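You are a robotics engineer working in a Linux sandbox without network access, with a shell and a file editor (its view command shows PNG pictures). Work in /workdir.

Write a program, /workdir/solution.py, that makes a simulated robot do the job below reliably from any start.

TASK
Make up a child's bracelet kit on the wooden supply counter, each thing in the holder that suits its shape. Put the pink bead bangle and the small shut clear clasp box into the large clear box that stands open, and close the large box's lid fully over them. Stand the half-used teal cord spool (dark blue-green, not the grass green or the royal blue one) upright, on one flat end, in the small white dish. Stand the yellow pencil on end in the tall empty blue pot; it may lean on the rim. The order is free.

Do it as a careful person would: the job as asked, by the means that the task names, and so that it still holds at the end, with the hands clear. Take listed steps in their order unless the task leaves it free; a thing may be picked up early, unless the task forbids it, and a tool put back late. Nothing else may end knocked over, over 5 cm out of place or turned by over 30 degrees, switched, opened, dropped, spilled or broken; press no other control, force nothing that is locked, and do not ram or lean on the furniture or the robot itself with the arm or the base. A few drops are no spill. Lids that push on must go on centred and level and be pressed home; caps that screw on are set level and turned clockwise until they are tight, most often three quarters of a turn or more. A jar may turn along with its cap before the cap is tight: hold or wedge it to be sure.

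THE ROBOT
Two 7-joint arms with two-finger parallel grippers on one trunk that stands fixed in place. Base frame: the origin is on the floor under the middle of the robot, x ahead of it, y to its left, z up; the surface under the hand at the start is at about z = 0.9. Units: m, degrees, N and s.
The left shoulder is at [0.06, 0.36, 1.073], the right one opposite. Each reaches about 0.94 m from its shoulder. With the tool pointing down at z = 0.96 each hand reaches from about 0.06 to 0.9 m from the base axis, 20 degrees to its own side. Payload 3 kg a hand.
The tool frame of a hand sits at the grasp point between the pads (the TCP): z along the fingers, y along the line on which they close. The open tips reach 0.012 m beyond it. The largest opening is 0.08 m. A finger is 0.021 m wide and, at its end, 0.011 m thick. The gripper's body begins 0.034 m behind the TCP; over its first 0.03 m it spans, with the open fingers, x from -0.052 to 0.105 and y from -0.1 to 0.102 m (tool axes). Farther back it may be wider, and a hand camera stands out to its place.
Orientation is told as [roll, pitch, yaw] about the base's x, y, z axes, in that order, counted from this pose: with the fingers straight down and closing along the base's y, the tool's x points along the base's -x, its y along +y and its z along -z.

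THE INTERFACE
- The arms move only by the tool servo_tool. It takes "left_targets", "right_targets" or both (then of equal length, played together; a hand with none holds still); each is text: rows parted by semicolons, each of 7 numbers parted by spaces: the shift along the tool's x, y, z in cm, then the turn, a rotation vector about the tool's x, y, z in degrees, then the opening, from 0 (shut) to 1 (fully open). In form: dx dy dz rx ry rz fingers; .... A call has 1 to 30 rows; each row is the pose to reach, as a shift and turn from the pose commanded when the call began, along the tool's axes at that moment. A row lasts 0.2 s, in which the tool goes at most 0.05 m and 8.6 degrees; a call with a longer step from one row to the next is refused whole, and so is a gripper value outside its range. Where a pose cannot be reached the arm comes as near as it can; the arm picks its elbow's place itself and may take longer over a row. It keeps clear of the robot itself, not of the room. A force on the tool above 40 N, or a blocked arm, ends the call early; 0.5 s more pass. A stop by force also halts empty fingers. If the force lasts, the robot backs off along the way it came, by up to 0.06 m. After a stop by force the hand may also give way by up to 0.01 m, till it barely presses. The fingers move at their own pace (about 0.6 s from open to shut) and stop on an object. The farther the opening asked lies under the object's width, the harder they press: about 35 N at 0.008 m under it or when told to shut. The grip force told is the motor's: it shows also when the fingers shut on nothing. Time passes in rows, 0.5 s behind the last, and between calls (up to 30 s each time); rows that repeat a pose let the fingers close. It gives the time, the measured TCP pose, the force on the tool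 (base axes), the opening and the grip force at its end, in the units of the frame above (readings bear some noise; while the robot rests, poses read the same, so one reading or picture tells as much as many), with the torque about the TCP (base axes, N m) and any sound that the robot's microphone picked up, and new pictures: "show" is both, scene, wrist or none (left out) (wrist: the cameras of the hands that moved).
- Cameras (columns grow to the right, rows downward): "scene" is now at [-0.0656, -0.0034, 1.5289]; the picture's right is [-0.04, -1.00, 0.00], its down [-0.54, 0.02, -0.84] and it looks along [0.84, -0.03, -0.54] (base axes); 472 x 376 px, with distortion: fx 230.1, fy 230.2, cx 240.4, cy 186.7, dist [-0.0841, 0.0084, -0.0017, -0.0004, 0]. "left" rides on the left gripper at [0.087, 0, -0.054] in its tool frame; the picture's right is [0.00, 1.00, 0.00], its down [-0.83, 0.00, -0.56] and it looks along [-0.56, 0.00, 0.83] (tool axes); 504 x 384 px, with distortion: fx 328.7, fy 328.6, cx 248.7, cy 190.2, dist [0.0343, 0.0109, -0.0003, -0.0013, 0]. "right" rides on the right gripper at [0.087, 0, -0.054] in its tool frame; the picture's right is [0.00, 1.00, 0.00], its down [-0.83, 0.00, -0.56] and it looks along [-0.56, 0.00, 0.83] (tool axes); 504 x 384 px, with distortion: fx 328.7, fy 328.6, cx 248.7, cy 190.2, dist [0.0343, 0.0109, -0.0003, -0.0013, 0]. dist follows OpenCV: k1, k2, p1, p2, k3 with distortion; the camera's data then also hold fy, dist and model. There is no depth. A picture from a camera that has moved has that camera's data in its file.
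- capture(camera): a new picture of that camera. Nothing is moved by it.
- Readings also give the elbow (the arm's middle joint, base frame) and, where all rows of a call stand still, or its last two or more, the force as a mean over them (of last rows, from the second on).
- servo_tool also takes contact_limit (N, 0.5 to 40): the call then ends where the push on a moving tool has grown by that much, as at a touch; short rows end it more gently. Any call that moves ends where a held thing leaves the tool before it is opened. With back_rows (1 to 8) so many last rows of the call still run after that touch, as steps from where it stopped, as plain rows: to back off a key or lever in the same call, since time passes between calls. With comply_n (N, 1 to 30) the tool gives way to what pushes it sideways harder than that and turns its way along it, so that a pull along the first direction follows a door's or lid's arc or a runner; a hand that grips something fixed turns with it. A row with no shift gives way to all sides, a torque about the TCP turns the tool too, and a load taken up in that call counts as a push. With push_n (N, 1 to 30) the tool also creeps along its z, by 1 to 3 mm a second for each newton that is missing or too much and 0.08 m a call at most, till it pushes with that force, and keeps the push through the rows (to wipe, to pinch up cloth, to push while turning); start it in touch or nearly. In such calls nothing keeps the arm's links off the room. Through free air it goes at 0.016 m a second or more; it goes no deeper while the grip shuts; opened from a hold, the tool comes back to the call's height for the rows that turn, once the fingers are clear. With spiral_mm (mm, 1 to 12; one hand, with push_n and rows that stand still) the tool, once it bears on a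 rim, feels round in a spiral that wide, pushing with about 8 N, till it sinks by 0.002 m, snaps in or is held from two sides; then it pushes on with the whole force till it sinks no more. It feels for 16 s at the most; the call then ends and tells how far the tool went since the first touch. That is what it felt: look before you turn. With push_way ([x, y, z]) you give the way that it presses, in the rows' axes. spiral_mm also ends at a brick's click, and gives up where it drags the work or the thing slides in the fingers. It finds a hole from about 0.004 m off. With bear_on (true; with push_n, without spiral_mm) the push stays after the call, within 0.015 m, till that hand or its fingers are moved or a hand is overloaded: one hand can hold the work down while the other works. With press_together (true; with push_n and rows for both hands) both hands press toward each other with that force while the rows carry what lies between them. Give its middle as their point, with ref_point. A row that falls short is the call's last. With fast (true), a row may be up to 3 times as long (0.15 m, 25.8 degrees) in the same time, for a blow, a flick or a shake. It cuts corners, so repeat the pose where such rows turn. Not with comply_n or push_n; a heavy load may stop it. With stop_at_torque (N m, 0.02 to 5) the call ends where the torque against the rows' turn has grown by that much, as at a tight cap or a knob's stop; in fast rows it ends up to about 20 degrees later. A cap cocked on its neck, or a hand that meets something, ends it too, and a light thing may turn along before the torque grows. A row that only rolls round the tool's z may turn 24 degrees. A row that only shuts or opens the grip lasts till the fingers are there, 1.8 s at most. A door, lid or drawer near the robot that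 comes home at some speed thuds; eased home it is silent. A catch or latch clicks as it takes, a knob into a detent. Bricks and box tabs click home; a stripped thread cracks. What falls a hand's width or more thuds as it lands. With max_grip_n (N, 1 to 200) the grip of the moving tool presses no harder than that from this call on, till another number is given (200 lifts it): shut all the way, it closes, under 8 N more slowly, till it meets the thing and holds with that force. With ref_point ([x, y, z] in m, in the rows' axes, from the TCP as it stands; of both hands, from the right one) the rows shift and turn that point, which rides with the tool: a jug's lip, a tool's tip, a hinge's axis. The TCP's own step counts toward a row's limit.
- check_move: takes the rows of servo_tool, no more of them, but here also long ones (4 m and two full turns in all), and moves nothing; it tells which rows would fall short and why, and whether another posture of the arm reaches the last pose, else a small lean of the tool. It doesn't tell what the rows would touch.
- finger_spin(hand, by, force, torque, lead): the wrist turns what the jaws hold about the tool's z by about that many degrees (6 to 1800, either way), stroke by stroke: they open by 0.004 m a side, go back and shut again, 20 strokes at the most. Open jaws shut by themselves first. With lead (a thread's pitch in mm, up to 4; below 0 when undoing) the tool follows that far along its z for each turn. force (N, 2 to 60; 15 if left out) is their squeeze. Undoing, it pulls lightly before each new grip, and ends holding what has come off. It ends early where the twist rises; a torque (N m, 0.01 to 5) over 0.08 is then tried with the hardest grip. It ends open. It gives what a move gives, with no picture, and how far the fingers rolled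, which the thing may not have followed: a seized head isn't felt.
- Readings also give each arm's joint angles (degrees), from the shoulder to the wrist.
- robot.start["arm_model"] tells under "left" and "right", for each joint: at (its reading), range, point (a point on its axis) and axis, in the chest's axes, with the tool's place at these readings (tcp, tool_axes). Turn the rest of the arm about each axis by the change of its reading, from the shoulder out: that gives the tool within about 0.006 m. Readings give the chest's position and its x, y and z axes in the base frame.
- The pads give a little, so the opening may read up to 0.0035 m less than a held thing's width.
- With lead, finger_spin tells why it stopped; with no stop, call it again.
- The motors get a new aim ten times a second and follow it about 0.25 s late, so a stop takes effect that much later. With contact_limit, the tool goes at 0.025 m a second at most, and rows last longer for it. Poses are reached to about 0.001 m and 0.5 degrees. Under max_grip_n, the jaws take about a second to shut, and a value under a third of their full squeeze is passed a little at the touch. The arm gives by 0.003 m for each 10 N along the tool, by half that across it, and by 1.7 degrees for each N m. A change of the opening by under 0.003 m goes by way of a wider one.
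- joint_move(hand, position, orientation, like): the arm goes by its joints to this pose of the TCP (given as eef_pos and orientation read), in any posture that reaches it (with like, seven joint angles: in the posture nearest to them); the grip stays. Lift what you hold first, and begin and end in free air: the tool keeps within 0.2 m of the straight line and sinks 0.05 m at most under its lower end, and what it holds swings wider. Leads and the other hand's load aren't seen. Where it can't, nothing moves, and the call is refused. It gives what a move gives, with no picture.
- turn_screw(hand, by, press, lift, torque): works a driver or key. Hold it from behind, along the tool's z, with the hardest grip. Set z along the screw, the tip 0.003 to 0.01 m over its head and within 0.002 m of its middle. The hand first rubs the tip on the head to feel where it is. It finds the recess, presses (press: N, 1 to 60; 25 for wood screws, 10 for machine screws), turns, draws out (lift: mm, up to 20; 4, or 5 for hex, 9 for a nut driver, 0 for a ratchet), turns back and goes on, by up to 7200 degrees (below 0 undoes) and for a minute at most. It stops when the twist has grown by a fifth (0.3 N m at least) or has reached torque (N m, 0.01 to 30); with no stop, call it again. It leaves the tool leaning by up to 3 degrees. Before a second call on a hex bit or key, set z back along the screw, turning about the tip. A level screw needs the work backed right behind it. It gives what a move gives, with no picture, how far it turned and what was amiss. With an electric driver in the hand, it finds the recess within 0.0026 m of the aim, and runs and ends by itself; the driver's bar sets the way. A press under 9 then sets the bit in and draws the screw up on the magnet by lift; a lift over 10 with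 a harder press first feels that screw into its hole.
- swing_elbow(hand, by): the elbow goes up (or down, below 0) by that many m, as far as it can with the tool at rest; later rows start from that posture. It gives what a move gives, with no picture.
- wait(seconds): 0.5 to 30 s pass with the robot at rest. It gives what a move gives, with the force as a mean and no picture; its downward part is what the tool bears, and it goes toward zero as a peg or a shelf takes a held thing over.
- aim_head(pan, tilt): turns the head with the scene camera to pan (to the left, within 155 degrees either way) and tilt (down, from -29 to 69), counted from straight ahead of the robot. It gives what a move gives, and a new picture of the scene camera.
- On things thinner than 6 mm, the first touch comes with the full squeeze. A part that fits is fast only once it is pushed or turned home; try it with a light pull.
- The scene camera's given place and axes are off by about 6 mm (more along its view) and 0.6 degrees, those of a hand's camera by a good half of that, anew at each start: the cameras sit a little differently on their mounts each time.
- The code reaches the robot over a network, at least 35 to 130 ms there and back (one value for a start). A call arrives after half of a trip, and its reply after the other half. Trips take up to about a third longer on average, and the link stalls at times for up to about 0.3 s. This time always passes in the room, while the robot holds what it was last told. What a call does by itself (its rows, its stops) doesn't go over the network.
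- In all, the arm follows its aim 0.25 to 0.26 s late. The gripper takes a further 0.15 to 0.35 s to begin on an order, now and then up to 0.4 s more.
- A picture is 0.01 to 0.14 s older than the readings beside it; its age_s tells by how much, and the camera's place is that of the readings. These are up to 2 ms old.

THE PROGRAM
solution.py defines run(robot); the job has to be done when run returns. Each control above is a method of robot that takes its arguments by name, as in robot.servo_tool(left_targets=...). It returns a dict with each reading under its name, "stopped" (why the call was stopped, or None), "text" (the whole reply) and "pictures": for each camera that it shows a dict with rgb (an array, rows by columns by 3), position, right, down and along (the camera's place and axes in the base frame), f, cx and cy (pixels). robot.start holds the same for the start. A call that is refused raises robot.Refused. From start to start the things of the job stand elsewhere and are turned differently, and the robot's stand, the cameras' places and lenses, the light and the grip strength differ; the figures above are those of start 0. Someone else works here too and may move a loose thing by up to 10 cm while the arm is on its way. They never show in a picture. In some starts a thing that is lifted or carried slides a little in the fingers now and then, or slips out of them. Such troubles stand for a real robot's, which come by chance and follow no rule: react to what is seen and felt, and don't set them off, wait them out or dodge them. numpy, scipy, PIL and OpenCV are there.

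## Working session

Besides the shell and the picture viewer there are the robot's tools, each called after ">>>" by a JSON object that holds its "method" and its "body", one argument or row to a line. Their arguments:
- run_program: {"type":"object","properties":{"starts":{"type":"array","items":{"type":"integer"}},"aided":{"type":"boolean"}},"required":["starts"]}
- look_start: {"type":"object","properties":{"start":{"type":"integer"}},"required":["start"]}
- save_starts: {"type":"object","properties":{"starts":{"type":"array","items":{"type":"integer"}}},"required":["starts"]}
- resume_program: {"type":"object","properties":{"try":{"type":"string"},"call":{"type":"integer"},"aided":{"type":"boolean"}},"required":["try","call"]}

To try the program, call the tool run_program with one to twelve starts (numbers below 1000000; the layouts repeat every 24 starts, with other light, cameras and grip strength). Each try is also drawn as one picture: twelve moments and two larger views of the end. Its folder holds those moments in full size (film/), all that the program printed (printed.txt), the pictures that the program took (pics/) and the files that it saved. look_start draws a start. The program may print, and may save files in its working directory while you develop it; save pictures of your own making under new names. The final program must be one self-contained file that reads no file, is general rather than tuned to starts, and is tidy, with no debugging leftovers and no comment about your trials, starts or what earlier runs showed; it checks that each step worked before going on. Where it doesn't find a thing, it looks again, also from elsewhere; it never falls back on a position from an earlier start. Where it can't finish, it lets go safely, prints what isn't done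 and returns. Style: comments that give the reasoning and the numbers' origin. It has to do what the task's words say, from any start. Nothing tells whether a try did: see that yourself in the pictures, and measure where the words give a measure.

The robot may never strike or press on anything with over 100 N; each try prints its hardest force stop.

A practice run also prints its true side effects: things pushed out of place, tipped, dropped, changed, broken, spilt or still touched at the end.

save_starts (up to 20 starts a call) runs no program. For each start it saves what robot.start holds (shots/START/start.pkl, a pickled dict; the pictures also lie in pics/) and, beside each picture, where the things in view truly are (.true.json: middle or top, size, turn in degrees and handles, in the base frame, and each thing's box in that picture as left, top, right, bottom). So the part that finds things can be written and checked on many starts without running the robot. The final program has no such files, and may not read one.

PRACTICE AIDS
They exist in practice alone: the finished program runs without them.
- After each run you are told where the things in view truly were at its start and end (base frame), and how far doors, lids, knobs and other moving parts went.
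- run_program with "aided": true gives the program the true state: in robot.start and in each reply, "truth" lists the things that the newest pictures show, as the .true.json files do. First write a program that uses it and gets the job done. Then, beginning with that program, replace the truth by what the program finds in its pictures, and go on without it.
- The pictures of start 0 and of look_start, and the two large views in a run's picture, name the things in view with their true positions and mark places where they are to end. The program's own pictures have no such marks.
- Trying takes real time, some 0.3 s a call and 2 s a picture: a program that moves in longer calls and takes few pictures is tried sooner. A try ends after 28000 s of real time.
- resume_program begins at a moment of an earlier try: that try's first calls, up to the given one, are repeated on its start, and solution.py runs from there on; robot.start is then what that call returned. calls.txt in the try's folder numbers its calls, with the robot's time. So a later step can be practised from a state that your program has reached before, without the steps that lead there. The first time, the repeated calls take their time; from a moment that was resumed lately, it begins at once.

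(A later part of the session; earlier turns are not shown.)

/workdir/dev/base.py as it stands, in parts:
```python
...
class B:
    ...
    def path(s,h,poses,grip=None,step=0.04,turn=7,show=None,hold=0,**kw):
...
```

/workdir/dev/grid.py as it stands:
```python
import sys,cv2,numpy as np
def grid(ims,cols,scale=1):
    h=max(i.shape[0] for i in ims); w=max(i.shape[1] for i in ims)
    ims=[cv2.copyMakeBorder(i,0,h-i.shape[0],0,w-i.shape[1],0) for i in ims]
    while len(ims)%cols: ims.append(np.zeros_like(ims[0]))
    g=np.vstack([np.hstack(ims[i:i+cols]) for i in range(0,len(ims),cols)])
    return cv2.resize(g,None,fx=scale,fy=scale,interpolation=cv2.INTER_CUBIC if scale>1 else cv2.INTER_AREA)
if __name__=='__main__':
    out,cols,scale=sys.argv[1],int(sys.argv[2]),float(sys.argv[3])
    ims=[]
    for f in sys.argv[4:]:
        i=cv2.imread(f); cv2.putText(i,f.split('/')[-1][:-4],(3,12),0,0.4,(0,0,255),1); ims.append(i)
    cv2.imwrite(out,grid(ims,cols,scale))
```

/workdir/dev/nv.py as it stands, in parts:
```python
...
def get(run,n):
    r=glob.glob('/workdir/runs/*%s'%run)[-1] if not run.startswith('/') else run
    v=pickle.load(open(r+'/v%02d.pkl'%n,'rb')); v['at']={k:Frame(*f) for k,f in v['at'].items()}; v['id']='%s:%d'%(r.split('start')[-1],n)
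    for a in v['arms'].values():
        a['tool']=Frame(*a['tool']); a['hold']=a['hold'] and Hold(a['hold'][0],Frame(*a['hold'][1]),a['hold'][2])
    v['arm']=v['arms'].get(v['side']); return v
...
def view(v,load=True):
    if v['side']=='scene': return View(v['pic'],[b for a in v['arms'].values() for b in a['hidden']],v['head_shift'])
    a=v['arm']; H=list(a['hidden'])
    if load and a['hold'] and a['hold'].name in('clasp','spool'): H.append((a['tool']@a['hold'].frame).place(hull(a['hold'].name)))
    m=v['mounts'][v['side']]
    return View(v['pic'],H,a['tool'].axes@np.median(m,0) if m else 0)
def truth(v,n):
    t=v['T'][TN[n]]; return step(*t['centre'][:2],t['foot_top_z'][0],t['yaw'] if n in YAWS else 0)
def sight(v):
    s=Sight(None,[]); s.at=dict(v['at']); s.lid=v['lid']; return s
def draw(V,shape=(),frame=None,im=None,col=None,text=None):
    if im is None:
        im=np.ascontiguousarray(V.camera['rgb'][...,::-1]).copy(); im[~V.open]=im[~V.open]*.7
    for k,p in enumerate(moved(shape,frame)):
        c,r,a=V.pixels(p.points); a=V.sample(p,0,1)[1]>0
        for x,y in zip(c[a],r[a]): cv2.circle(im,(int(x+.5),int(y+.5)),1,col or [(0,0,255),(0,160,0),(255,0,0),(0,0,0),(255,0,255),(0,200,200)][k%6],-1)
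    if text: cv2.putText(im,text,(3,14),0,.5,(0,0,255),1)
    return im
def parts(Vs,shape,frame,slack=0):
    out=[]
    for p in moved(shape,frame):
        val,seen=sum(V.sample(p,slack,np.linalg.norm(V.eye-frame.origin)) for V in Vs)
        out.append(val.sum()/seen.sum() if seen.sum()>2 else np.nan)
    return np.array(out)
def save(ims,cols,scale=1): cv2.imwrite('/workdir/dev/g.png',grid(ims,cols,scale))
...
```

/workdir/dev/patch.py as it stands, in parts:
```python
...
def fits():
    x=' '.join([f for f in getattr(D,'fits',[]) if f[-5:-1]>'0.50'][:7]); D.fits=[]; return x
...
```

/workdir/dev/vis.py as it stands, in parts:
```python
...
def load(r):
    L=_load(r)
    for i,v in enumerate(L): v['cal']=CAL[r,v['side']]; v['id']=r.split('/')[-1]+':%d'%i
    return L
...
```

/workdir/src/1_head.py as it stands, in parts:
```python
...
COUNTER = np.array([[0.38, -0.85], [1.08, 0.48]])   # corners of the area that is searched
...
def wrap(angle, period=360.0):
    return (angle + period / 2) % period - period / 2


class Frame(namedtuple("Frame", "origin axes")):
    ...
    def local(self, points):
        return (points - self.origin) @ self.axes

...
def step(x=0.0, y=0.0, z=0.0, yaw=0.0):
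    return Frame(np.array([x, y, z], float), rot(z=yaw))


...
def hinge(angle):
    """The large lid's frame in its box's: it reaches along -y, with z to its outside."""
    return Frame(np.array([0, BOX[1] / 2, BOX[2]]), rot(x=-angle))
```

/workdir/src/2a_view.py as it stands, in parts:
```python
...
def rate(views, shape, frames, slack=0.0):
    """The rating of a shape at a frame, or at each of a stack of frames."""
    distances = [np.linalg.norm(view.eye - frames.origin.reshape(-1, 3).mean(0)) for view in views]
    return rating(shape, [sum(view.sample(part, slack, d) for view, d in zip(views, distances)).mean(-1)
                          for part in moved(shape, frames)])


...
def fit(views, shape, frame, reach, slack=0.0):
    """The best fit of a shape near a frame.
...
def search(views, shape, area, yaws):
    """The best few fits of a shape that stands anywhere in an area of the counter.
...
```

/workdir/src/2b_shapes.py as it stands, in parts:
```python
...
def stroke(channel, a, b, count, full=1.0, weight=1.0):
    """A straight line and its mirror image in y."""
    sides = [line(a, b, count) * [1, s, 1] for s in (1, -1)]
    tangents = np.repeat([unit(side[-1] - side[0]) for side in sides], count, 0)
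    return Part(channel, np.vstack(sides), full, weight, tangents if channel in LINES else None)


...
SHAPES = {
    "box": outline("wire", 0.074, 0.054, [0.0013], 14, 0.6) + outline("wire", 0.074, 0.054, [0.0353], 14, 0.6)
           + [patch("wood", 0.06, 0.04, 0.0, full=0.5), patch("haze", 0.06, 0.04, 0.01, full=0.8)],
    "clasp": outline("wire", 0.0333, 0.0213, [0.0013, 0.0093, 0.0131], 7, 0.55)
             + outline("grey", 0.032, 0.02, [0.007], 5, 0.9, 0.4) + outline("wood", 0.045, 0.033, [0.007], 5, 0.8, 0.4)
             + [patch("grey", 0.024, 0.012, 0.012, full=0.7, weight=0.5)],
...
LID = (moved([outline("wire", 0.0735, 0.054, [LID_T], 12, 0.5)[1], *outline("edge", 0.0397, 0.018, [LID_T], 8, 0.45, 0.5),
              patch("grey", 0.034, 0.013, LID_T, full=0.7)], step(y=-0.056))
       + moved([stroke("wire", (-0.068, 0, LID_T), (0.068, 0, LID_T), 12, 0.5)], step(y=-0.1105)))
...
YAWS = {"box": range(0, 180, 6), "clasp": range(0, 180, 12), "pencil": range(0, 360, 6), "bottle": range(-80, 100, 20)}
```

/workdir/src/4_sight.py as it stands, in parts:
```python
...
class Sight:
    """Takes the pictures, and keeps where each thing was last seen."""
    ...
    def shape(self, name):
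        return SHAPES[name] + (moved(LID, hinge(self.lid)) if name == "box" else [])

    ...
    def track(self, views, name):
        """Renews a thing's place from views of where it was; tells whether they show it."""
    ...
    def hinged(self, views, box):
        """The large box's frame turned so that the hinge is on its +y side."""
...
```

View /workdir/dev/g.png

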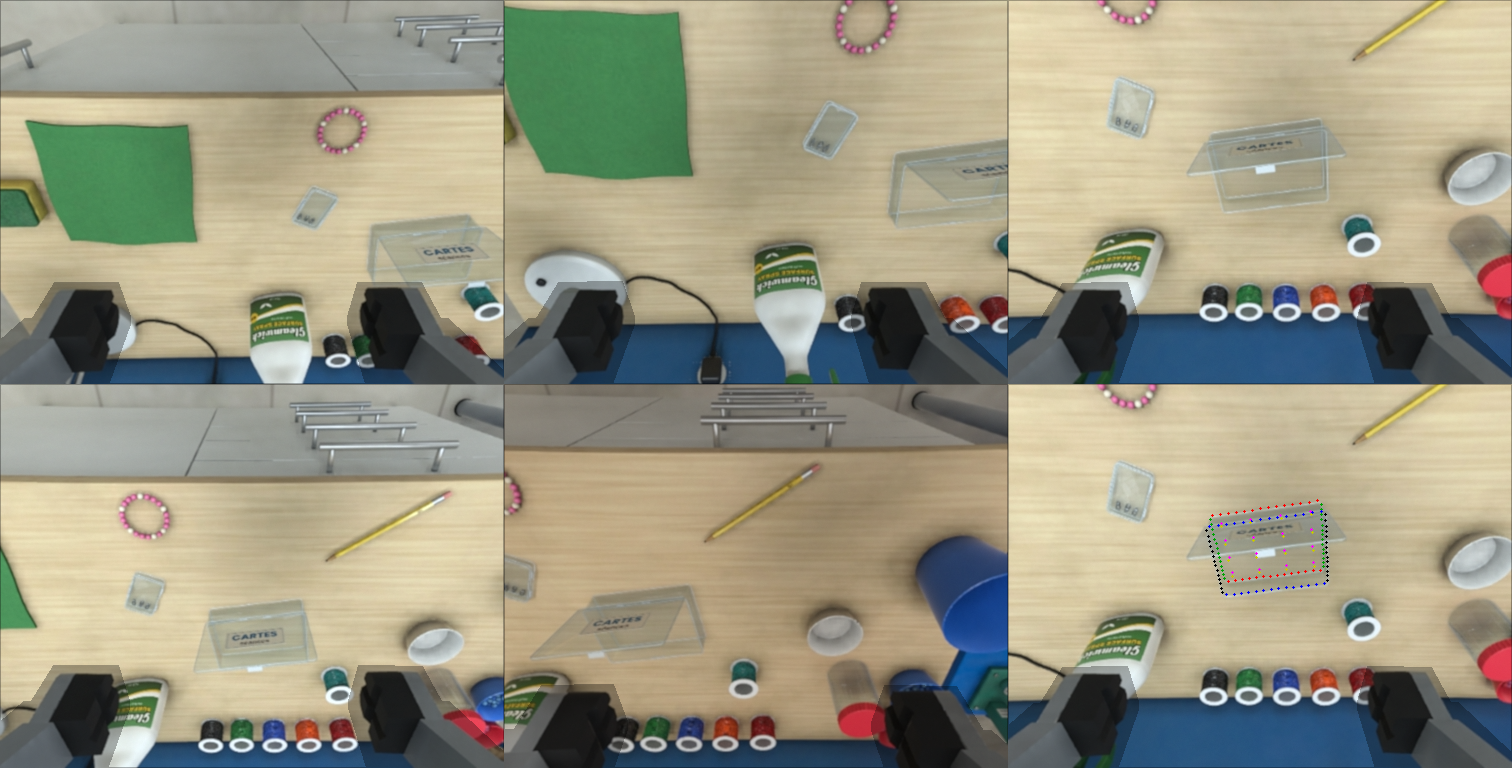

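```bash
cd /workdir && ls runs | wc -l; cat > /tmp/t4.py <<'E'
import sys; sys.path.insert(0,'/workdir/dev')
from nv import *
rs=[r for r in sorted(glob.glob('/workdir/runs/0*_start*')) if int(r.split('/')[-1][:3])>=13 and os.path.exists(r+'/v08.pkl')]
seen=set();out=[]
for r in rs:
    s=r.split('start')[-1]
    if s in seen: continue
    seen.add(s); out.append(r)
for r in out[int(sys.argv[1])::2]:
  for base in ([0,8,16,24] if '117' in r else [0]):
    try: vs=[get(r,base+n) for n in range(1,8)]; v8=get(r,base+8)
    except Exception as e: continue
    if v8['side']!='scene': continue
    for v in vs: v['mounts']=v8['mounts']
    Vs=[view(v) for v in vs]
    t=truth(v8,'box'); fits=search(Vs,SHAPES['box'],COUNTER,YAWS['box'])
    line_=''
    for f in fits[:4]:
        S=Sight(None,[]); b=S.hinged(Vs,f.frame); sc,sh=rate(Vs,S.shape('box'),b,0.002); l=rate(Vs,LID,b@hinge(S.lid),0.003)
        line_+=' | %s%.2f all %.2f lid %.2f'%('*' if np.linalg.norm(f.frame.origin-t.origin)<0.01 else ' ',f.match,sc/sh,l[0]/l[1])
    print(r[-8:],line_,flush=True)
E
export OMP_NUM_THREADS=1; python3 /tmp/t4.py 0 > /tmp/o0 & python3 /tmp/t4.py 1 > /tmp/o1; wait; cat /tmp/o0 /tmp/o1; grep -h "track -> v[0-9]* box" runs/0{17,19,20,21}*/log.txt | awk '{print $8}' | sort | head -30 | tr '\n' ' '
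```

```text
73
_start48  | *0.99 all 0.86 lid 0.94 |  0.77 all 0.82 lid 0.90 |  0.51 all 0.32 lid 0.26 |  0.44 all 0.41 lid 0.67
_start49  | *0.94 all 0.77 lid 0.80 |  0.59 all 0.53 lid 0.68 |  0.58 all 0.47 lid 0.72 |  0.58 all 0.58 lid 0.84
_start57  | *1.01 all 0.86 lid 0.93 |  0.53 all 0.57 lid 0.86 |  0.52 all 0.37 lid 0.32 |  0.52 all 0.44 lid 0.60
_start60  | *0.94 all 0.87 lid 0.97 |  0.58 all 0.50 lid 0.75 |  0.53 all 0.29 lid 0.23 |  0.47 all 0.44 lid 0.69
_start72  | *1.14 all 1.06 lid 1.12 |  0.48 all 0.31 lid 0.24 |  0.46 all 0.44 lid 0.71 |  0.45 all 0.47 lid 0.80
_start74  | *0.96 all 0.93 lid 1.10 |  0.76 all 0.85 lid 1.00 |  0.50 all 0.47 lid 0.63 |  0.46 all 0.43 lid 0.75
_start76  | *1.00 all 0.84 lid 0.86 |  0.53 all 0.29 lid 0.23 |  0.45 all 0.43 lid 0.66 |  0.41 all 0.34 lid 0.45
_start78  | *0.97 all 0.87 lid 1.05 |  0.60 all 0.37 lid 0.24 |  0.48 all 0.52 lid 0.81 |  0.45 all 0.31 lid 0.33
_start80  | *1.05 all 0.93 lid 0.91 |  0.54 all 0.53 lid 0.69 |  0.49 all 0.35 lid 0.30 |  0.49 all 0.50 lid 0.72
start100  | *1.00 all 0.83 lid 0.84 |  0.54 all 0.62 lid 0.89 |  0.53 all 0.34 lid 0.24 |  0.45 all 0.41 lid 0.70
start107  | *1.05 all 0.97 lid 1.22 |  0.80 all 0.44 lid 0.30 |  0.59 all 0.36 lid 0.21 |  0.47 all 0.47 lid 0.55
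_start96  | *1.14 all 1.03 lid 1.12 |  0.53 all 0.31 lid 0.22 |  0.44 all 0.42 lid 0.80 |  0.43 all 0.43 lid 0.55
_start98  | *1.12 all 1.13 lid 1.18 |  0.81 all 0.84 lid 0.90 |  0.70 all 0.80 lid 1.00 |  0.66 all 0.81 lid 1.09
start102  | *0.94 all 0.86 lid 1.01 |  0.57 all 0.33 lid 0.20 |  0.53 all 0.67 lid 0.95 |  0.48 all 0.49 lid 0.76
start104  | *1.02 all 0.87 lid 0.86 |  0.59 all 0.55 lid 0.63 |  0.56 all 0.40 lid 0.44 |  0.55 all 0.53 lid 0.77
start106  | *0.96 all 0.90 lid 0.93 |  0.54 all 0.39 lid 0.40 |  0.47 all 0.46 lid 0.60 |  0.44 all 0.41 lid 0.64
start113  | *1.05 all 0.94 lid 0.96 |  0.47 all 0.43 lid 0.77 |  0.45 all 0.40 lid 0.61 |  0.44 all 0.40 lid 0.64
start115  | *1.11 all 1.04 lid 1.01 |  0.57 all 0.42 lid 0.38 |  0.53 all 0.55 lid 0.76 |  0.52 all 0.50 lid 0.74
start117  | *0.73 all 0.59 lid 0.56 |  0.55 all 0.39 lid 0.27 |  0.48 all 0.44 lid 0.49 |  0.47 all 0.34 lid 0.35
start117  | *0.72 all 0.57 lid 0.59 |  0.55 all 0.43 lid 0.46 |  0.52 all 0.48 lid 0.64 |  0.47 all 0.58 lid 0.78
start117  | *0.72 all 0.59 lid 0.66 |  0.63 all 0.51 lid 0.57 |  0.48 all 0.55 lid 0.89 |  0.43 all 0.43 lid 0.62
start117  | *0.73 all 0.54 lid 0.57 |  0.56 all 0.38 lid 0.27 |  0.45 all 0.46 lid 0.59 |  0.43 all 0.49 lid 0.71
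start119  | *1.10 all 1.00 lid 0.97 |  0.57 all 0.34 lid 0.25 |  0.52 all 0.51 lid 0.84 |  0.49 all 0.55 lid 0.91
start132  | *1.06 all 0.82 lid 1.07 |  0.57 all 0.52 lid 0.76 |  0.54 all 0.47 lid 0.61 |  0.47 all 0.45 lid 0.72
_start61  | *1.05 all 1.00 lid 1.12 |  0.56 all 0.30 lid 0.22 |  0.51 all 0.52 lid 0.70 |  0.44 all 0.35 lid 0.33
_start52  | *1.05 all 0.89 lid 0.91 |  0.55 all 0.34 lid 0.26 |  0.52 all 0.63 lid 0.83 |  0.47 all 0.45 lid 0.75
_start59  | *0.92 all 0.80 lid 1.00 |  0.58 all 0.32 lid 0.20 |  0.53 all 0.55 lid 0.59 |  0.44 all 0.52 lid 0.77
_start68  | *1.11 all 0.95 lid 0.77 |  0.51 all 0.53 lid 0.81 |  0.48 all 0.54 lid 0.88 |  0.45 all 0.35 lid 0.39
_start73  | *0.93 all 0.70 lid 0.78 |  0.65 all 0.60 lid 0.80 |  0.58 all 0.46 lid 0.75 |  0.56 all 0.37 lid 0.37
_start75  | *0.87 all 0.86 lid 1.11 |  0.53 all 0.35 lid 0.23 |  0.46 all 0.47 lid 0.53 |  0.41 all 0.44 lid 0.76
_start77  | *0.96 all 0.91 lid 1.20 |  0.53 all 0.33 lid 0.19 |  0.49 all 0.50 lid 0.71 |  0.45 all 0.40 lid 0.51
_start79  | *1.11 all 1.00 lid 0.95 |  0.50 all 0.49 lid 0.75 |  0.48 all 0.46 lid 0.71 |  0.48 all 0.45 lid 0.65
_start81  | *0.88 all 0.75 lid 0.79 |  0.55 all 0.40 lid 0.35 |  0.53 all 0.41 lid 0.40 |  0.52 all 0.43 lid 0.52
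start101  | *0.96 all 0.97 lid 1.24 |  0.48 all 0.56 lid 0.83 |  0.46 all 0.38 lid 0.52 |  0.45 all 0.46 lid 0.80
start108  | *1.00 all 0.94 lid 1.07 |  0.65 all 0.40 lid 0.34 |  0.60 all 0.53 lid 0.72 |  0.52 all 0.34 lid 0.23
_start97  | *0.80 all 0.66 lid 0.70 |  0.56 all 0.49 lid 0.61 |  0.56 all 0.31 lid 0.17 |  0.53 all 0.51 lid 0.76
_start99  | *0.97 all 0.93 lid 1.07 |  0.58 all 0.32 lid 0.18 |  0.55 all 0.35 lid 0.24 |  0.49 all 0.44 lid 0.59
start103  | *1.12 all 0.94 lid 0.90 |  0.52 all 0.32 lid 0.30 |  0.52 all 0.51 lid 0.78 |  0.48 all 0.44 lid 0.72
start105  | *1.02 all 0.86 lid 0.96 |  0.57 all 0.41 lid 0.34 |  0.55 all 0.54 lid 0.78 |  0.54 all 0.56 lid 0.86
start112  | *1.05 all 0.98 lid 1.05 |  0.59 all 0.59 lid 0.73 |  0.58 all 0.32 lid 0.20 |  0.49 all 0.43 lid 0.47
start114  | *1.15 all 1.06 lid 1.08 |  0.55 all 0.55 lid 0.77 |  0.52 all 0.55 lid 0.90 |  0.52 all 0.50 lid 0.71
start116  | *1.14 all 1.03 lid 0.93 |  0.54 all 0.56 lid 0.88 |  0.51 all 0.54 lid 0.93 |  0.48 all 0.41 lid 0.43
start118  | *1.11 all 1.06 lid 1.10 |  0.90 all 0.86 lid 0.80 |  0.55 all 0.47 lid 0.58 |  0.50 all 0.49 lid 0.75
start131  | *0.93 all 0.81 lid 0.97 |  0.59 all 0.30 lid 0.21 |  0.46 all 0.34 lid 0.31 |  0.45 all 0.48 lid 0.61
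!! 0.93(0.97) 1.02(0.89) 1.05(0.94) 1.06(0.61) 1.06(0.89) 1.06(0.94) 1.08(0.92) 1.09(0.62) 1.09(0.62) 1.09(0.68) 1.09(0.93) 1.10(0.65) 1.11(0.61) 1.11(0.67) 1.11(0.67) 1.11(0.68) 1.12(0.66) 1.12(0.66) 1.12(0.68) 1.12(0.68) 1.12(0.68) 1.12(0.85) 1.13(0.61) 1.13(0.61) 1.13(0.61) 1.13(0.62) 1.13(0.62) 1.13(0.67) 1.13(0.67) 
```

```bash
cd /workdir && cat > /tmp/t5.py <<'E'
import sys; sys.path.insert(0,'/workdir/dev')
from nv import *
ims=[]
for run,n in (('019_start104',25),('020_start104',25),('020_start104',26),('020_start104',27),('020_start104',28),('020_start104',32)):
    v=get(run,n); V=view(v); S=sight(v); S.track([V],'pencil'); f=S.at['pencil']; t=truth(v,'pencil')
    f0=fit([V],SHAPES['pencil'],t,[.004,.004,0,0,0,3])
    print(run,n,'last',v['at']['pencil'].origin,round(v['at']['pencil'].yaw),'now',f.origin,round(f.yaw),'true',t.origin,round(t.yaw))
    print('   ',parts([V],SHAPES['pencil'],f),rate([V],SHAPES['pencil'],f)); print('   ',parts([V],SHAPES['pencil'],f0.frame),rate([V],SHAPES['pencil'],f0.frame))
    ims.append(draw(V,SHAPES['pencil'],f,text=v['id']))
save(ims,3,1)
E
OMP_NUM_THREADS=1 python3 /tmp/t5.py
```

```text
019_start104 25 last [0.527 0.191 0.9  ] 132 now [0.527 0.19  0.9  ] 134 true [0.528 0.191 0.9  ] 133
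    [0.888 0.93  1.    1.      nan   nan 0.945 0.92  0.542] [0.834 0.829]
    [0.888 0.93  1.    1.      nan   nan 0.909 0.92  0.548] [0.833 0.829]
020_start104 25 last [0.527 0.191 0.9  ] 132 now [0.539 0.177 0.9  ] -47 true [0.528 0.191 0.9  ] 133
    [1.    0.962 1.    1.    0.649 0.861   nan   nan   nan] [0.781 0.753]
    [0.875 0.909 1.    1.      nan   nan 0.817 0.925 0.575] [0.827 0.829]
020_start104 26 last [0.539 0.177 0.9  ] -47 now [0.547 0.167 0.9  ] -48 true [0.528 0.191 0.9  ] 133
    [0.984 0.944 1.    1.    0.673 0.797   nan   nan   nan] [0.776 0.753]
    [0.911 0.93  1.    1.      nan   nan 1.    0.935 0.602] [0.851 0.833]
020_start104 27 last [0.547 0.167 0.9  ] -48 now [0.578 0.138 0.9  ] 137 true [0.528 0.191 0.9  ] 133
    [1.    0.674 1.    1.      nan   nan 0.968 1.    0.5  ] [0.804 0.804]
    [0.9   0.888 1.    1.      nan   nan 1.    0.747   nan] [0.914 0.884]
020_start104 28 last [0.578 0.138 0.9  ] 137 now [0.565 0.149 0.9  ] 136 true [0.528 0.191 0.9  ] 133
    [0.656 0.562 1.    1.      nan   nan 0.983 0.5   0.482] [0.723 0.832]
    [0.902 0.932 1.    1.    1.    1.    1.    0.994 0.49 ] [0.999 0.973]
020_start104 32 last [0.575 0.142 0.9  ] 137 now [0.564 0.151 0.9  ] 136 true [0.528 0.191 0.9  ] 133
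    [0.654 0.483 1.    1.      nan   nan 0.936 0.5   0.375] [0.699 0.832]
    [0.882 0.886 1.    1.    1.    1.      nan   nan   nan] [0.798 0.771]
```

View /workdir/dev/g.png

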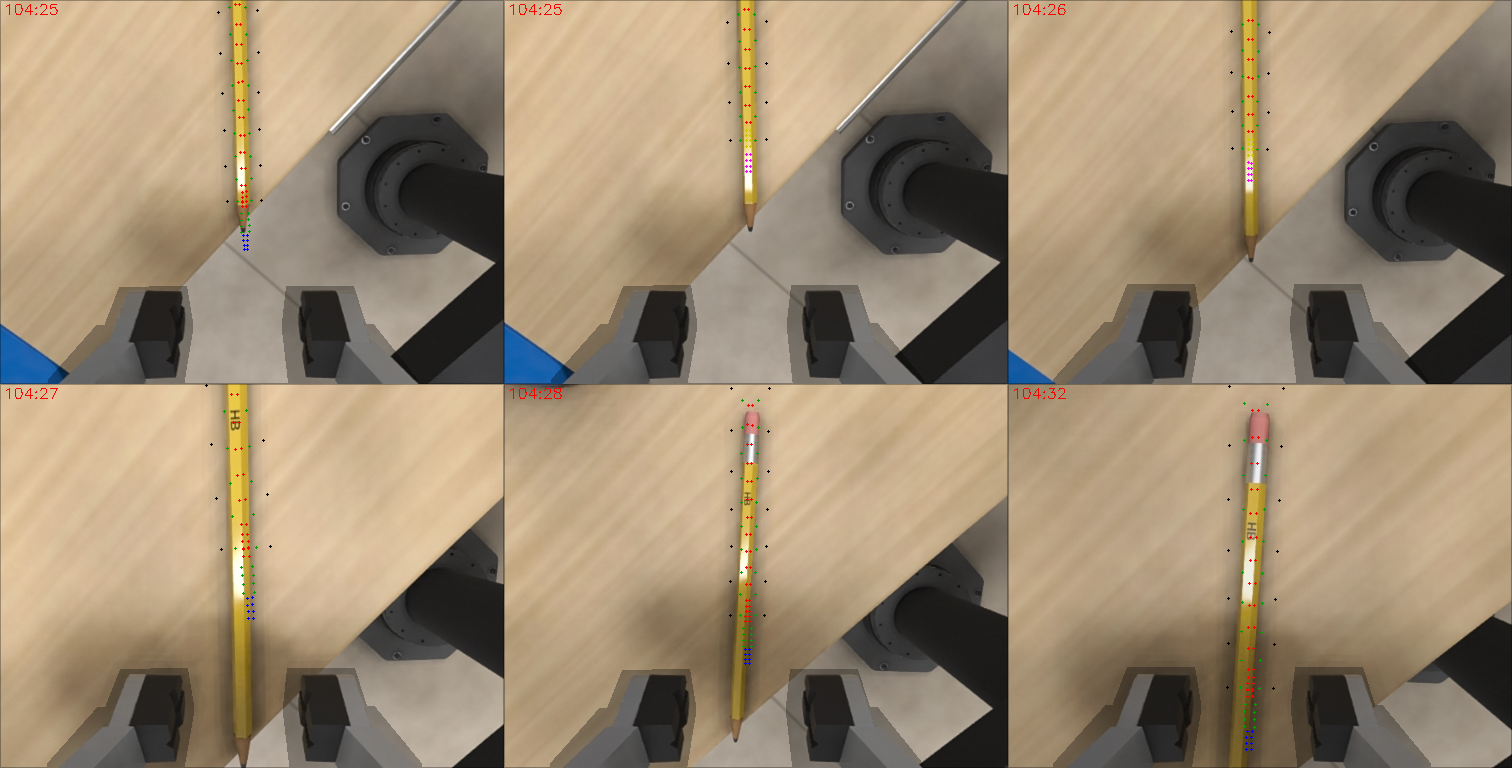

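```bash
cd /workdir && cat > /tmp/t6.py <<'E'
import sys; sys.path.insert(0,'/workdir/dev')
from nv import *
import nv
data=[]
for r in sorted(glob.glob('/workdir/runs/0*_start*')):
    if int(r.split('/')[-1][:3])<11: continue
    for f in sorted(glob.glob(r+'/v*.pkl')):
        n=int(f.split('/v')[-1][:-4])
        if n<9: continue
        try: v=get(r,n)
        except Exception: continue
        if v['side']=='scene' or v['arm']['hold'] or 'pencil' not in v['T'] or 'mounts' not in v: continue
        t=v['T']['pencil']
        if t['centre'][2]>0.906: continue
        if np.linalg.norm(v['arm']['tool'].origin-t['centre'])<0.13 and v['arm']['width']<0.045 and v['arm']['width']>0.03: data.append((r,n))
print(len(data)); pickle.dump(data,open('/tmp/pv.pkl','wb'))
E
OMP_NUM_THREADS=1 python3 /tmp/t6.py
cat > /tmp/t7.py <<'E'
import sys; sys.path.insert(0,'/workdir/dev')
from nv import *
import nv
data=pickle.load(open('/tmp/pv.pkl','rb'))[int(sys.argv[1])::2]
old=SHAPES['pencil']
ends=lambda n,w:[stroke("not yellow", (-0.07-n, 0.001, 0.004), (-0.064, 0.001, 0.004), 10, 1.0, w), stroke("not yellow", (0.08, 0.001, 0.004), (0.086+n, 0.001, 0.004), 10, 1.0, w)]
variants={'old':(old,'match',0.015),'score':(old,'score',0.015),'ends.5':(old+ends(0.04,0.5),'match',0.015),'ends1':(old+ends(0.04,1),'match',0.015),'ends1s':(old+ends(0.04,1),'score',0.015)}
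res={k:[] for k in variants}
for r,n in data:
    v=get(r,n); V=[view(v)]; t=truth(v,'pencil')
    for k,(sh,how,m) in variants.items():
        for i,last in enumerate((t,t@step(x=0.012,yaw=180),t@step(x=0.01),t@step(x=-0.01))):
            reach=[0.02,0.02,0,0,0,12]
            f=fit(V,sh,last,reach); o=fit(V,sh,f.frame@step(x=0.012,yaw=180),reach)
            val=(lambda f:f.match) if how=='match' else (lambda f:f.match*f.shown)
            f=o if val(o)>val(f)+m else f
            e=t.local(f.frame.origin)
            res[k].append((r[-12:],n,i,e[0],e[1],abs(wrap(f.frame.yaw-t.yaw))>90,f.match,f.shown))
pickle.dump(res,open('/tmp/res%s.pkl'%sys.argv[1],'wb'))
E
cat > /tmp/t8.py <<'E'
import pickle,numpy as np
a,b=(pickle.load(open('/tmp/res%d.pkl'%i,'rb')) for i in (0,1))
for k in a:
    R=a[k]+b[k]; x=np.array([r[3:] for r in R],float); i=np.array([r[2] for r in R])
    print(k,len(R),'flipped from right',x[i!=1,2].sum(),'stay flipped',x[i==1,2].sum(),'|ex|>8mm',(abs(x[i!=1,0])>0.008).sum(),'>15',(abs(x[:,0])>0.015).sum(),'rms ey %.4f'%np.sqrt((x[:,1]**2).mean()),'min match %.2f shown %.2f'%(x[:,3].min(),x[:,4].min()),sorted({(r[0],r[1]) for r in R if abs(r[3])>0.015})[:8])
E
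export OMP_NUM_THREADS=1; time (python3 /tmp/t7.py 0 & python3 /tmp/t7.py 1; wait); python3 /tmp/t8.py
```

```text
122
old 488 flipped from right 1.0 stay flipped 5.0 |ex|>8mm 8 >15 10 rms ey 0.0010 min match 0.95 shown 0.73 [('/016_start80', 9), ('/016_start80', 10), ('/016_start81', 12), ('/016_start81', 15), ('019_start104', 25), ('020_start104', 25)]
score 488 flipped from right 165.0 stay flipped 65.0 |ex|>8mm 160 >15 25 rms ey 0.0012 min match 0.95 shown 0.76 [('/016_start72', 10), ('/016_start73', 15), ('/016_start81', 9), ('/016_start81', 10), ('/016_start81', 12), ('/016_start81', 15), ('/017_start96', 25), ('/017_start96', 29)]
ends.5 488 flipped from right 1.0 stay flipped 5.0 |ex|>8mm 7 >15 9 rms ey 0.0011 min match 0.96 shown 0.71 [('/016_start74', 10), ('/016_start80', 9), ('/016_start80', 10), ('/016_start81', 12), ('/016_start81', 15), ('020_start104', 25)]
ends1 488 flipped from right 0.0 stay flipped 5.0 |ex|>8mm 7 >15 11 rms ey 0.0011 min match 0.92 shown 0.69 [('/016_start74', 10), ('/016_start80', 9), ('/016_start80', 10), ('/016_start81', 12), ('/016_start81', 15), ('020_start104', 25)]
ends1s 488 flipped from right 114.0 stay flipped 66.0 |ex|>8mm 110 >15 15 rms ey 0.0012 min match 0.92 shown 0.71 [('/016_start74', 10), ('/016_start81', 9), ('/016_start81', 10), ('/016_start81', 12), ('/016_start81', 15), ('020_start104', 25)]
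real	2m42.739s
user	5m16.009s
sys	0m3.241s
```

```bash
cd /workdir && cat > /tmp/t5.py <<'E'
import sys; sys.path.insert(0,'/workdir/dev')
from nv import *
ims=[]
old=SHAPES['pencil']
ends=lambda n,w:[stroke("not yellow", (-0.07-n, 0.001, 0.004), (-0.064, 0.001, 0.004), 10, 1.0, w), stroke("not yellow", (0.08, 0.001, 0.004), (0.086+n, 0.001, 0.004), 10, 1.0, w)]
sh=old+ends(0.04,1)
for run,n in (('016_start74',10),('016_start80',9),('016_start80',10),('016_start81',12),('016_start81',15),('020_start104',25)):
    v=get(run,n); V=view(v); t=truth(v,'pencil')
    print(run,n,t.origin,v['T']['pencil'])
    worst=None
    for i,last in enumerate((t,t@step(x=0.012,yaw=180),t@step(x=0.01),t@step(x=-0.01))):
        reach=[0.02,0.02,0,0,0,12]
        f=fit([V],sh,last,reach); o=fit([V],sh,f.frame@step(x=0.012,yaw=180),reach)
        f=o if o.match>f.match+.015 else f
        e=t.local(f.frame.origin); print('  ',i,e,round(wrap(f.frame.yaw-t.yaw)),'%.2f %.2f'%f[1:],parts([V],sh,f.frame))
        if worst is None or abs(e[0])>worst[0]: worst=(abs(e[0]),f.frame)
    ims.append(draw(V,sh,worst[1],text=v['id']))
save(ims,3,1)
E
OMP_NUM_THREADS=1 python3 /tmp/t5.py
```

```text
016_start74 10 [0.557 0.179 0.899] {'name': 'pencil', 'centre': [0.557, 0.179, 0.904], 'size': [0.172, 0.008, 0.008], 'yaw': 73.0, 'tilt': 108, 'foot_top_z': [0.899, 0.909]}
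   0 [-0.02   0.001  0.   ] 6 0.97 0.76 [0.943 0.684 0.786 1.      nan   nan 0.569 0.806 1.      nan 1.   ]
   1 [0.029 0.002 0.   ] -174 0.92 0.76 [0.905 0.603 0.873 1.      nan   nan 0.435 0.5   0.858   nan 0.859]
   2 [-0.009  0.001  0.   ] 4 1.02 0.71 [1.    0.708 0.903 1.      nan   nan 1.      nan   nan   nan   nan]
   3 [-0.02   0.001  0.   ] 6 0.97 0.76 [0.943 0.666 0.786 1.      nan   nan 0.569 0.806 0.966   nan 1.   ]
016_start80 9 [0.528 0.191 0.9  ] {'name': 'pencil', 'centre': [0.528, 0.191, 0.904], 'size': [0.172, 0.008, 0.008], 'yaw': 133.0, 'tilt': 0, 'foot_top_z': [0.9, 0.908]}
   0 [ 0.001 -0.     0.   ] 1 1.00 0.76 [0.875 0.904 1.    1.      nan   nan 0.875 0.942 0.528   nan 0.991]
   1 [ 0.015 -0.001  0.   ] -178 0.99 0.72 [0.858 0.761 1.    1.    0.691 0.776   nan   nan   nan 0.992   nan]
   2 [ 0.001 -0.     0.   ] 1 1.00 0.76 [0.875 0.907 1.    1.      nan   nan 0.875 0.939 0.542   nan 0.992]
   3 [ 0.001 -0.     0.   ] 1 1.00 0.76 [0.875 0.903 1.    1.      nan   nan 0.853 0.942 0.531   nan 0.991]
016_start80 10 [0.528 0.191 0.9  ] {'name': 'pencil', 'centre': [0.528, 0.191, 0.904], 'size': [0.172, 0.008, 0.008], 'yaw': 133.0, 'tilt': 0, 'foot_top_z': [0.9, 0.908]}
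   0 [-0.002 -0.     0.   ] 1 0.99 0.76 [0.869 0.874 1.    1.      nan   nan 1.    0.792 0.506   nan 0.991]
   1 [ 0.016 -0.     0.   ] -179 0.99 0.72 [0.879 0.804 1.    1.    0.696 0.763   nan   nan   nan 0.995   nan]
   2 [-0.003 -0.     0.   ] 0 0.99 0.76 [0.87  0.872 1.    1.      nan   nan 1.    0.724 0.542   nan 0.983]
   3 [-0.002 -0.     0.   ] 1 0.99 0.76 [0.869 0.874 1.    1.      nan   nan 1.    0.792 0.508   nan 0.991]
016_start81 12 [0.563 0.122 0.899] {'name': 'pencil', 'centre': [0.563, 0.122, 0.904], 'size': [0.172, 0.008, 0.008], 'yaw': 86.0, 'tilt': 18, 'foot_top_z': [0.899, 0.909]}
   0 [ 0.02  -0.004  0.   ] -2 1.02 0.70 [0.949 0.931 1.    1.    0.821 0.666   nan   nan   nan 1.      nan]
   1 [ 0.021 -0.004  0.   ] -2 1.02 0.70 [0.974 0.913 1.    1.    0.732 0.747   nan   nan   nan 1.      nan]
   2 [ 0.023 -0.003  0.   ] -1 1.02 0.70 [0.994 0.931 1.    1.    0.633 0.824   nan   nan   nan 0.998   nan]
   3 [ 0.    -0.003  0.   ] 0 0.99 0.71 [0.85  0.916 1.    1.    0.986 0.485   nan   nan   nan 1.      nan]
016_start81 15 [0.565 0.121 0.899] {'name': 'pencil', 'centre': [0.565, 0.121, 0.904], 'size': [0.172, 0.008, 0.008], 'yaw': 86.0, 'tilt': 18, 'foot_top_z': [0.899, 0.909]}
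   0 [-0.002 -0.003  0.   ] 0 1.00 0.71 [0.849 0.897 1.    1.    0.999 0.541   nan   nan   nan 1.      nan]
   1 [ 0.021 -0.003  0.   ] -1 1.01 0.70 [0.955 0.949 1.    1.    0.687 0.649   nan   nan   nan 0.988   nan]
   2 [ 0.023 -0.003  0.   ] -1 1.02 0.70 [0.989 0.946 1.    1.    0.608 0.811   nan   nan   nan 0.999   nan]
   3 [-0.002 -0.002  0.   ] 0 0.99 0.71 [0.849 0.881 1.    1.    0.999 0.541   nan   nan   nan 1.      nan]
020_start104 25 [0.528 0.191 0.9  ] {'name': 'pencil', 'centre': [0.528, 0.191, 0.904], 'size': [0.172, 0.008, 0.008], 'yaw': 133.0, 'tilt': 0, 'foot_top_z': [0.9, 0.908]}
   0 [0.002 0.001 0.   ] 1 1.00 0.76 [0.875 0.91  1.    1.      nan   nan 0.811 0.925 0.577   nan 0.986]
   1 [0.015 0.002 0.   ] -178 1.00 0.72 [0.899 0.756 1.    1.    0.749 0.763   nan   nan   nan 0.988   nan]
   2 [0.002 0.002 0.   ] 1 1.00 0.76 [0.875 0.911 1.    1.      nan   nan 0.811 0.925 0.575   nan 0.986]
   3 [-0.03   0.004  0.   ] -3 1.03 0.75 [1.    0.804 1.    1.      nan   nan 0.945 1.    0.818   nan 0.93 ]
```

View /workdir/dev/g.png

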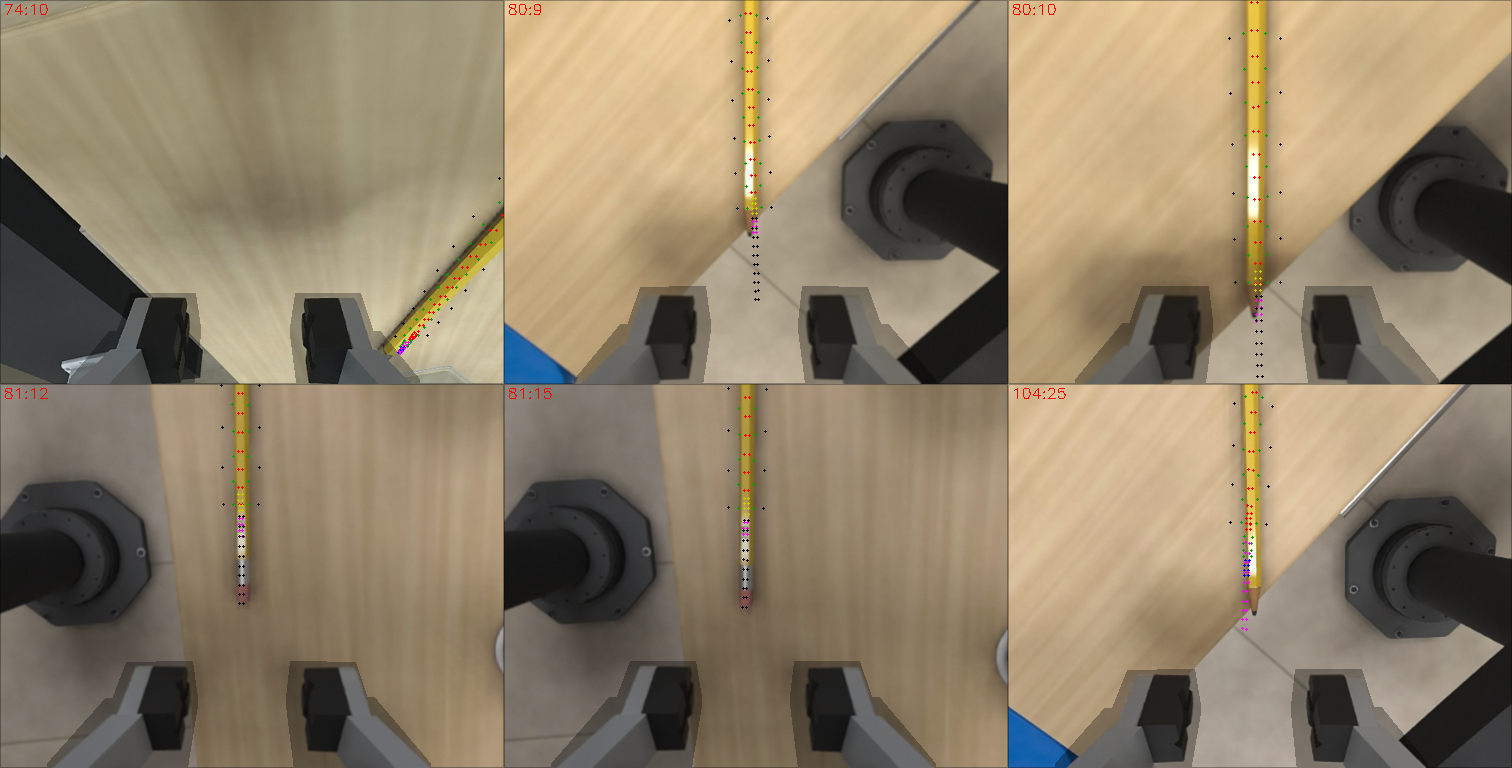

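```bash
cd /workdir && cat > /tmp/t7.py <<'E'
import sys; sys.path.insert(0,'/workdir/dev')
from nv import *
import nv
data=pickle.load(open('/tmp/pv.pkl','rb'))[int(sys.argv[1])::2]
old=SHAPES['pencil']
ends=lambda n,w:[stroke("not yellow", (-0.07-n, 0.001, 0.004), (-0.064, 0.001, 0.004), 10, 1.0, w), stroke("not yellow", (0.08, 0.001, 0.004), (0.086+n, 0.001, 0.004), 10, 1.0, w)]
rub=[stroke("wood", (-0.1, 0.001, 0.004), (-0.089, 0.001, 0.004), 4, 0.8, 0.5)]
variants={'old':old,'ends':old+ends(0.04,0.5),'rub':old+rub,'both':old+rub+ends(0.04,0.5)}
res={k:[] for k in variants}
for r,n in data:
    if '016_start74' in r: continue
    v=get(r,n); V=[view(v)]; t=truth(v,'pencil')
    for k,sh in variants.items():
        for i,last in enumerate((t@step(x=0.003,y=0.003,yaw=2),t@step(x=0.012,yaw=180),t@step(x=0.025),t@step(x=-0.025))):
            reach=[0.02,0.02,0,0,0,12]
            firm=fit(V,sh,last,[0.004,0.02,0,0,0,12]); f=fit(V,sh,last,reach); o=fit(V,sh,firm.frame@step(x=0.012,yaw=180),[0.006,0.004,0,0,0,3])
            res[k].append((r[-12:],n,i,[(t.local(x.frame.origin)[0],abs(wrap(x.frame.yaw-t.yaw))>90,x.match) for x in (firm,f,o)]))
pickle.dump(res,open('/tmp/res%s.pkl'%sys.argv[1],'wb'))
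E
cat > /tmp/t8.py <<'E'
import pickle,numpy as np
a,b=(pickle.load(open('/tmp/res%d.pkl'%i,'rb')) for i in (0,1))
for k in a:
  R=a[k]+b[k]; x=np.array([r[3] for r in R],float); i=np.array([r[2] for r in R])
  for m in (0.015,0.03,0.05):
    c=np.argmax(x[:,:,2]-[0,m,m],1); y=x[np.arange(len(x)),c]; lost=y[:,2]<0.8
    print(k,m,len(R)//4,' | '.join('flip %d ex>8 %d >15 %d lost %d'%(y[(i==j)&~lost,1].sum(),(abs(y[(i==j)&~lost,0])>0.008).sum(),(abs(y[(i==j)&~lost,0])>0.015).sum(),lost[i==j].sum()) for j in range(4)))
E
export OMP_NUM_THREADS=1; time (python3 /tmp/t7.py 0 & python3 /tmp/t7.py 1; wait); python3 /tmp/t8.py
```

```text
old 0.015 112 flip 0 ex>8 1 >15 1 lost 0 | flip 5 ex>8 5 >15 3 lost 0 | flip 3 ex>8 6 >15 6 lost 4 | flip 4 ex>8 7 >15 7 lost 3
old 0.03 112 flip 0 ex>8 1 >15 1 lost 0 | flip 11 ex>8 11 >15 4 lost 0 | flip 1 ex>8 6 >15 6 lost 4 | flip 4 ex>8 9 >15 9 lost 3
old 0.05 112 flip 0 ex>8 0 >15 0 lost 0 | flip 42 ex>8 42 >15 3 lost 0 | flip 1 ex>8 7 >15 7 lost 4 | flip 0 ex>8 10 >15 10 lost 3
ends 0.015 112 flip 0 ex>8 1 >15 1 lost 0 | flip 7 ex>8 7 >15 2 lost 0 | flip 5 ex>8 6 >15 6 lost 3 | flip 1 ex>8 5 >15 5 lost 2
ends 0.03 112 flip 0 ex>8 1 >15 1 lost 0 | flip 12 ex>8 12 >15 1 lost 0 | flip 3 ex>8 6 >15 6 lost 3 | flip 1 ex>8 6 >15 6 lost 2
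ends 0.05 112 flip 0 ex>8 0 >15 0 lost 0 | flip 58 ex>8 58 >15 1 lost 0 | flip 3 ex>8 6 >15 6 lost 3 | flip 0 ex>8 10 >15 10 lost 2
rub 0.015 112 flip 1 ex>8 1 >15 0 lost 0 | flip 5 ex>8 5 >15 2 lost 0 | flip 8 ex>8 8 >15 8 lost 5 | flip 0 ex>8 5 >15 5 lost 2
rub 0.03 112 flip 0 ex>8 0 >15 0 lost 0 | flip 14 ex>8 14 >15 3 lost 0 | flip 8 ex>8 8 >15 8 lost 5 | flip 0 ex>8 10 >15 10 lost 2
rub 0.05 112 flip 0 ex>8 0 >15 0 lost 0 | flip 34 ex>8 34 >15 3 lost 0 | flip 8 ex>8 8 >15 8 lost 5 | flip 0 ex>8 12 >15 12 lost 2
both 0.015 112 flip 2 ex>8 2 >15 0 lost 0 | flip 4 ex>8 4 >15 1 lost 0 | flip 7 ex>8 7 >15 7 lost 5 | flip 0 ex>8 4 >15 4 lost 2
both 0.03 112 flip 0 ex>8 0 >15 0 lost 0 | flip 16 ex>8 16 >15 1 lost 0 | flip 7 ex>8 7 >15 7 lost 5 | flip 0 ex>8 7 >15 7 lost 2
both 0.05 112 flip 0 ex>8 0 >15 0 lost 0 | flip 46 ex>8 46 >15 2 lost 0 | flip 7 ex>8 7 >15 7 lost 5 | flip 0 ex>8 10 >15 10 lost 2
real	2m52.533s
user	5m35.662s
sys	0m2.328s
```

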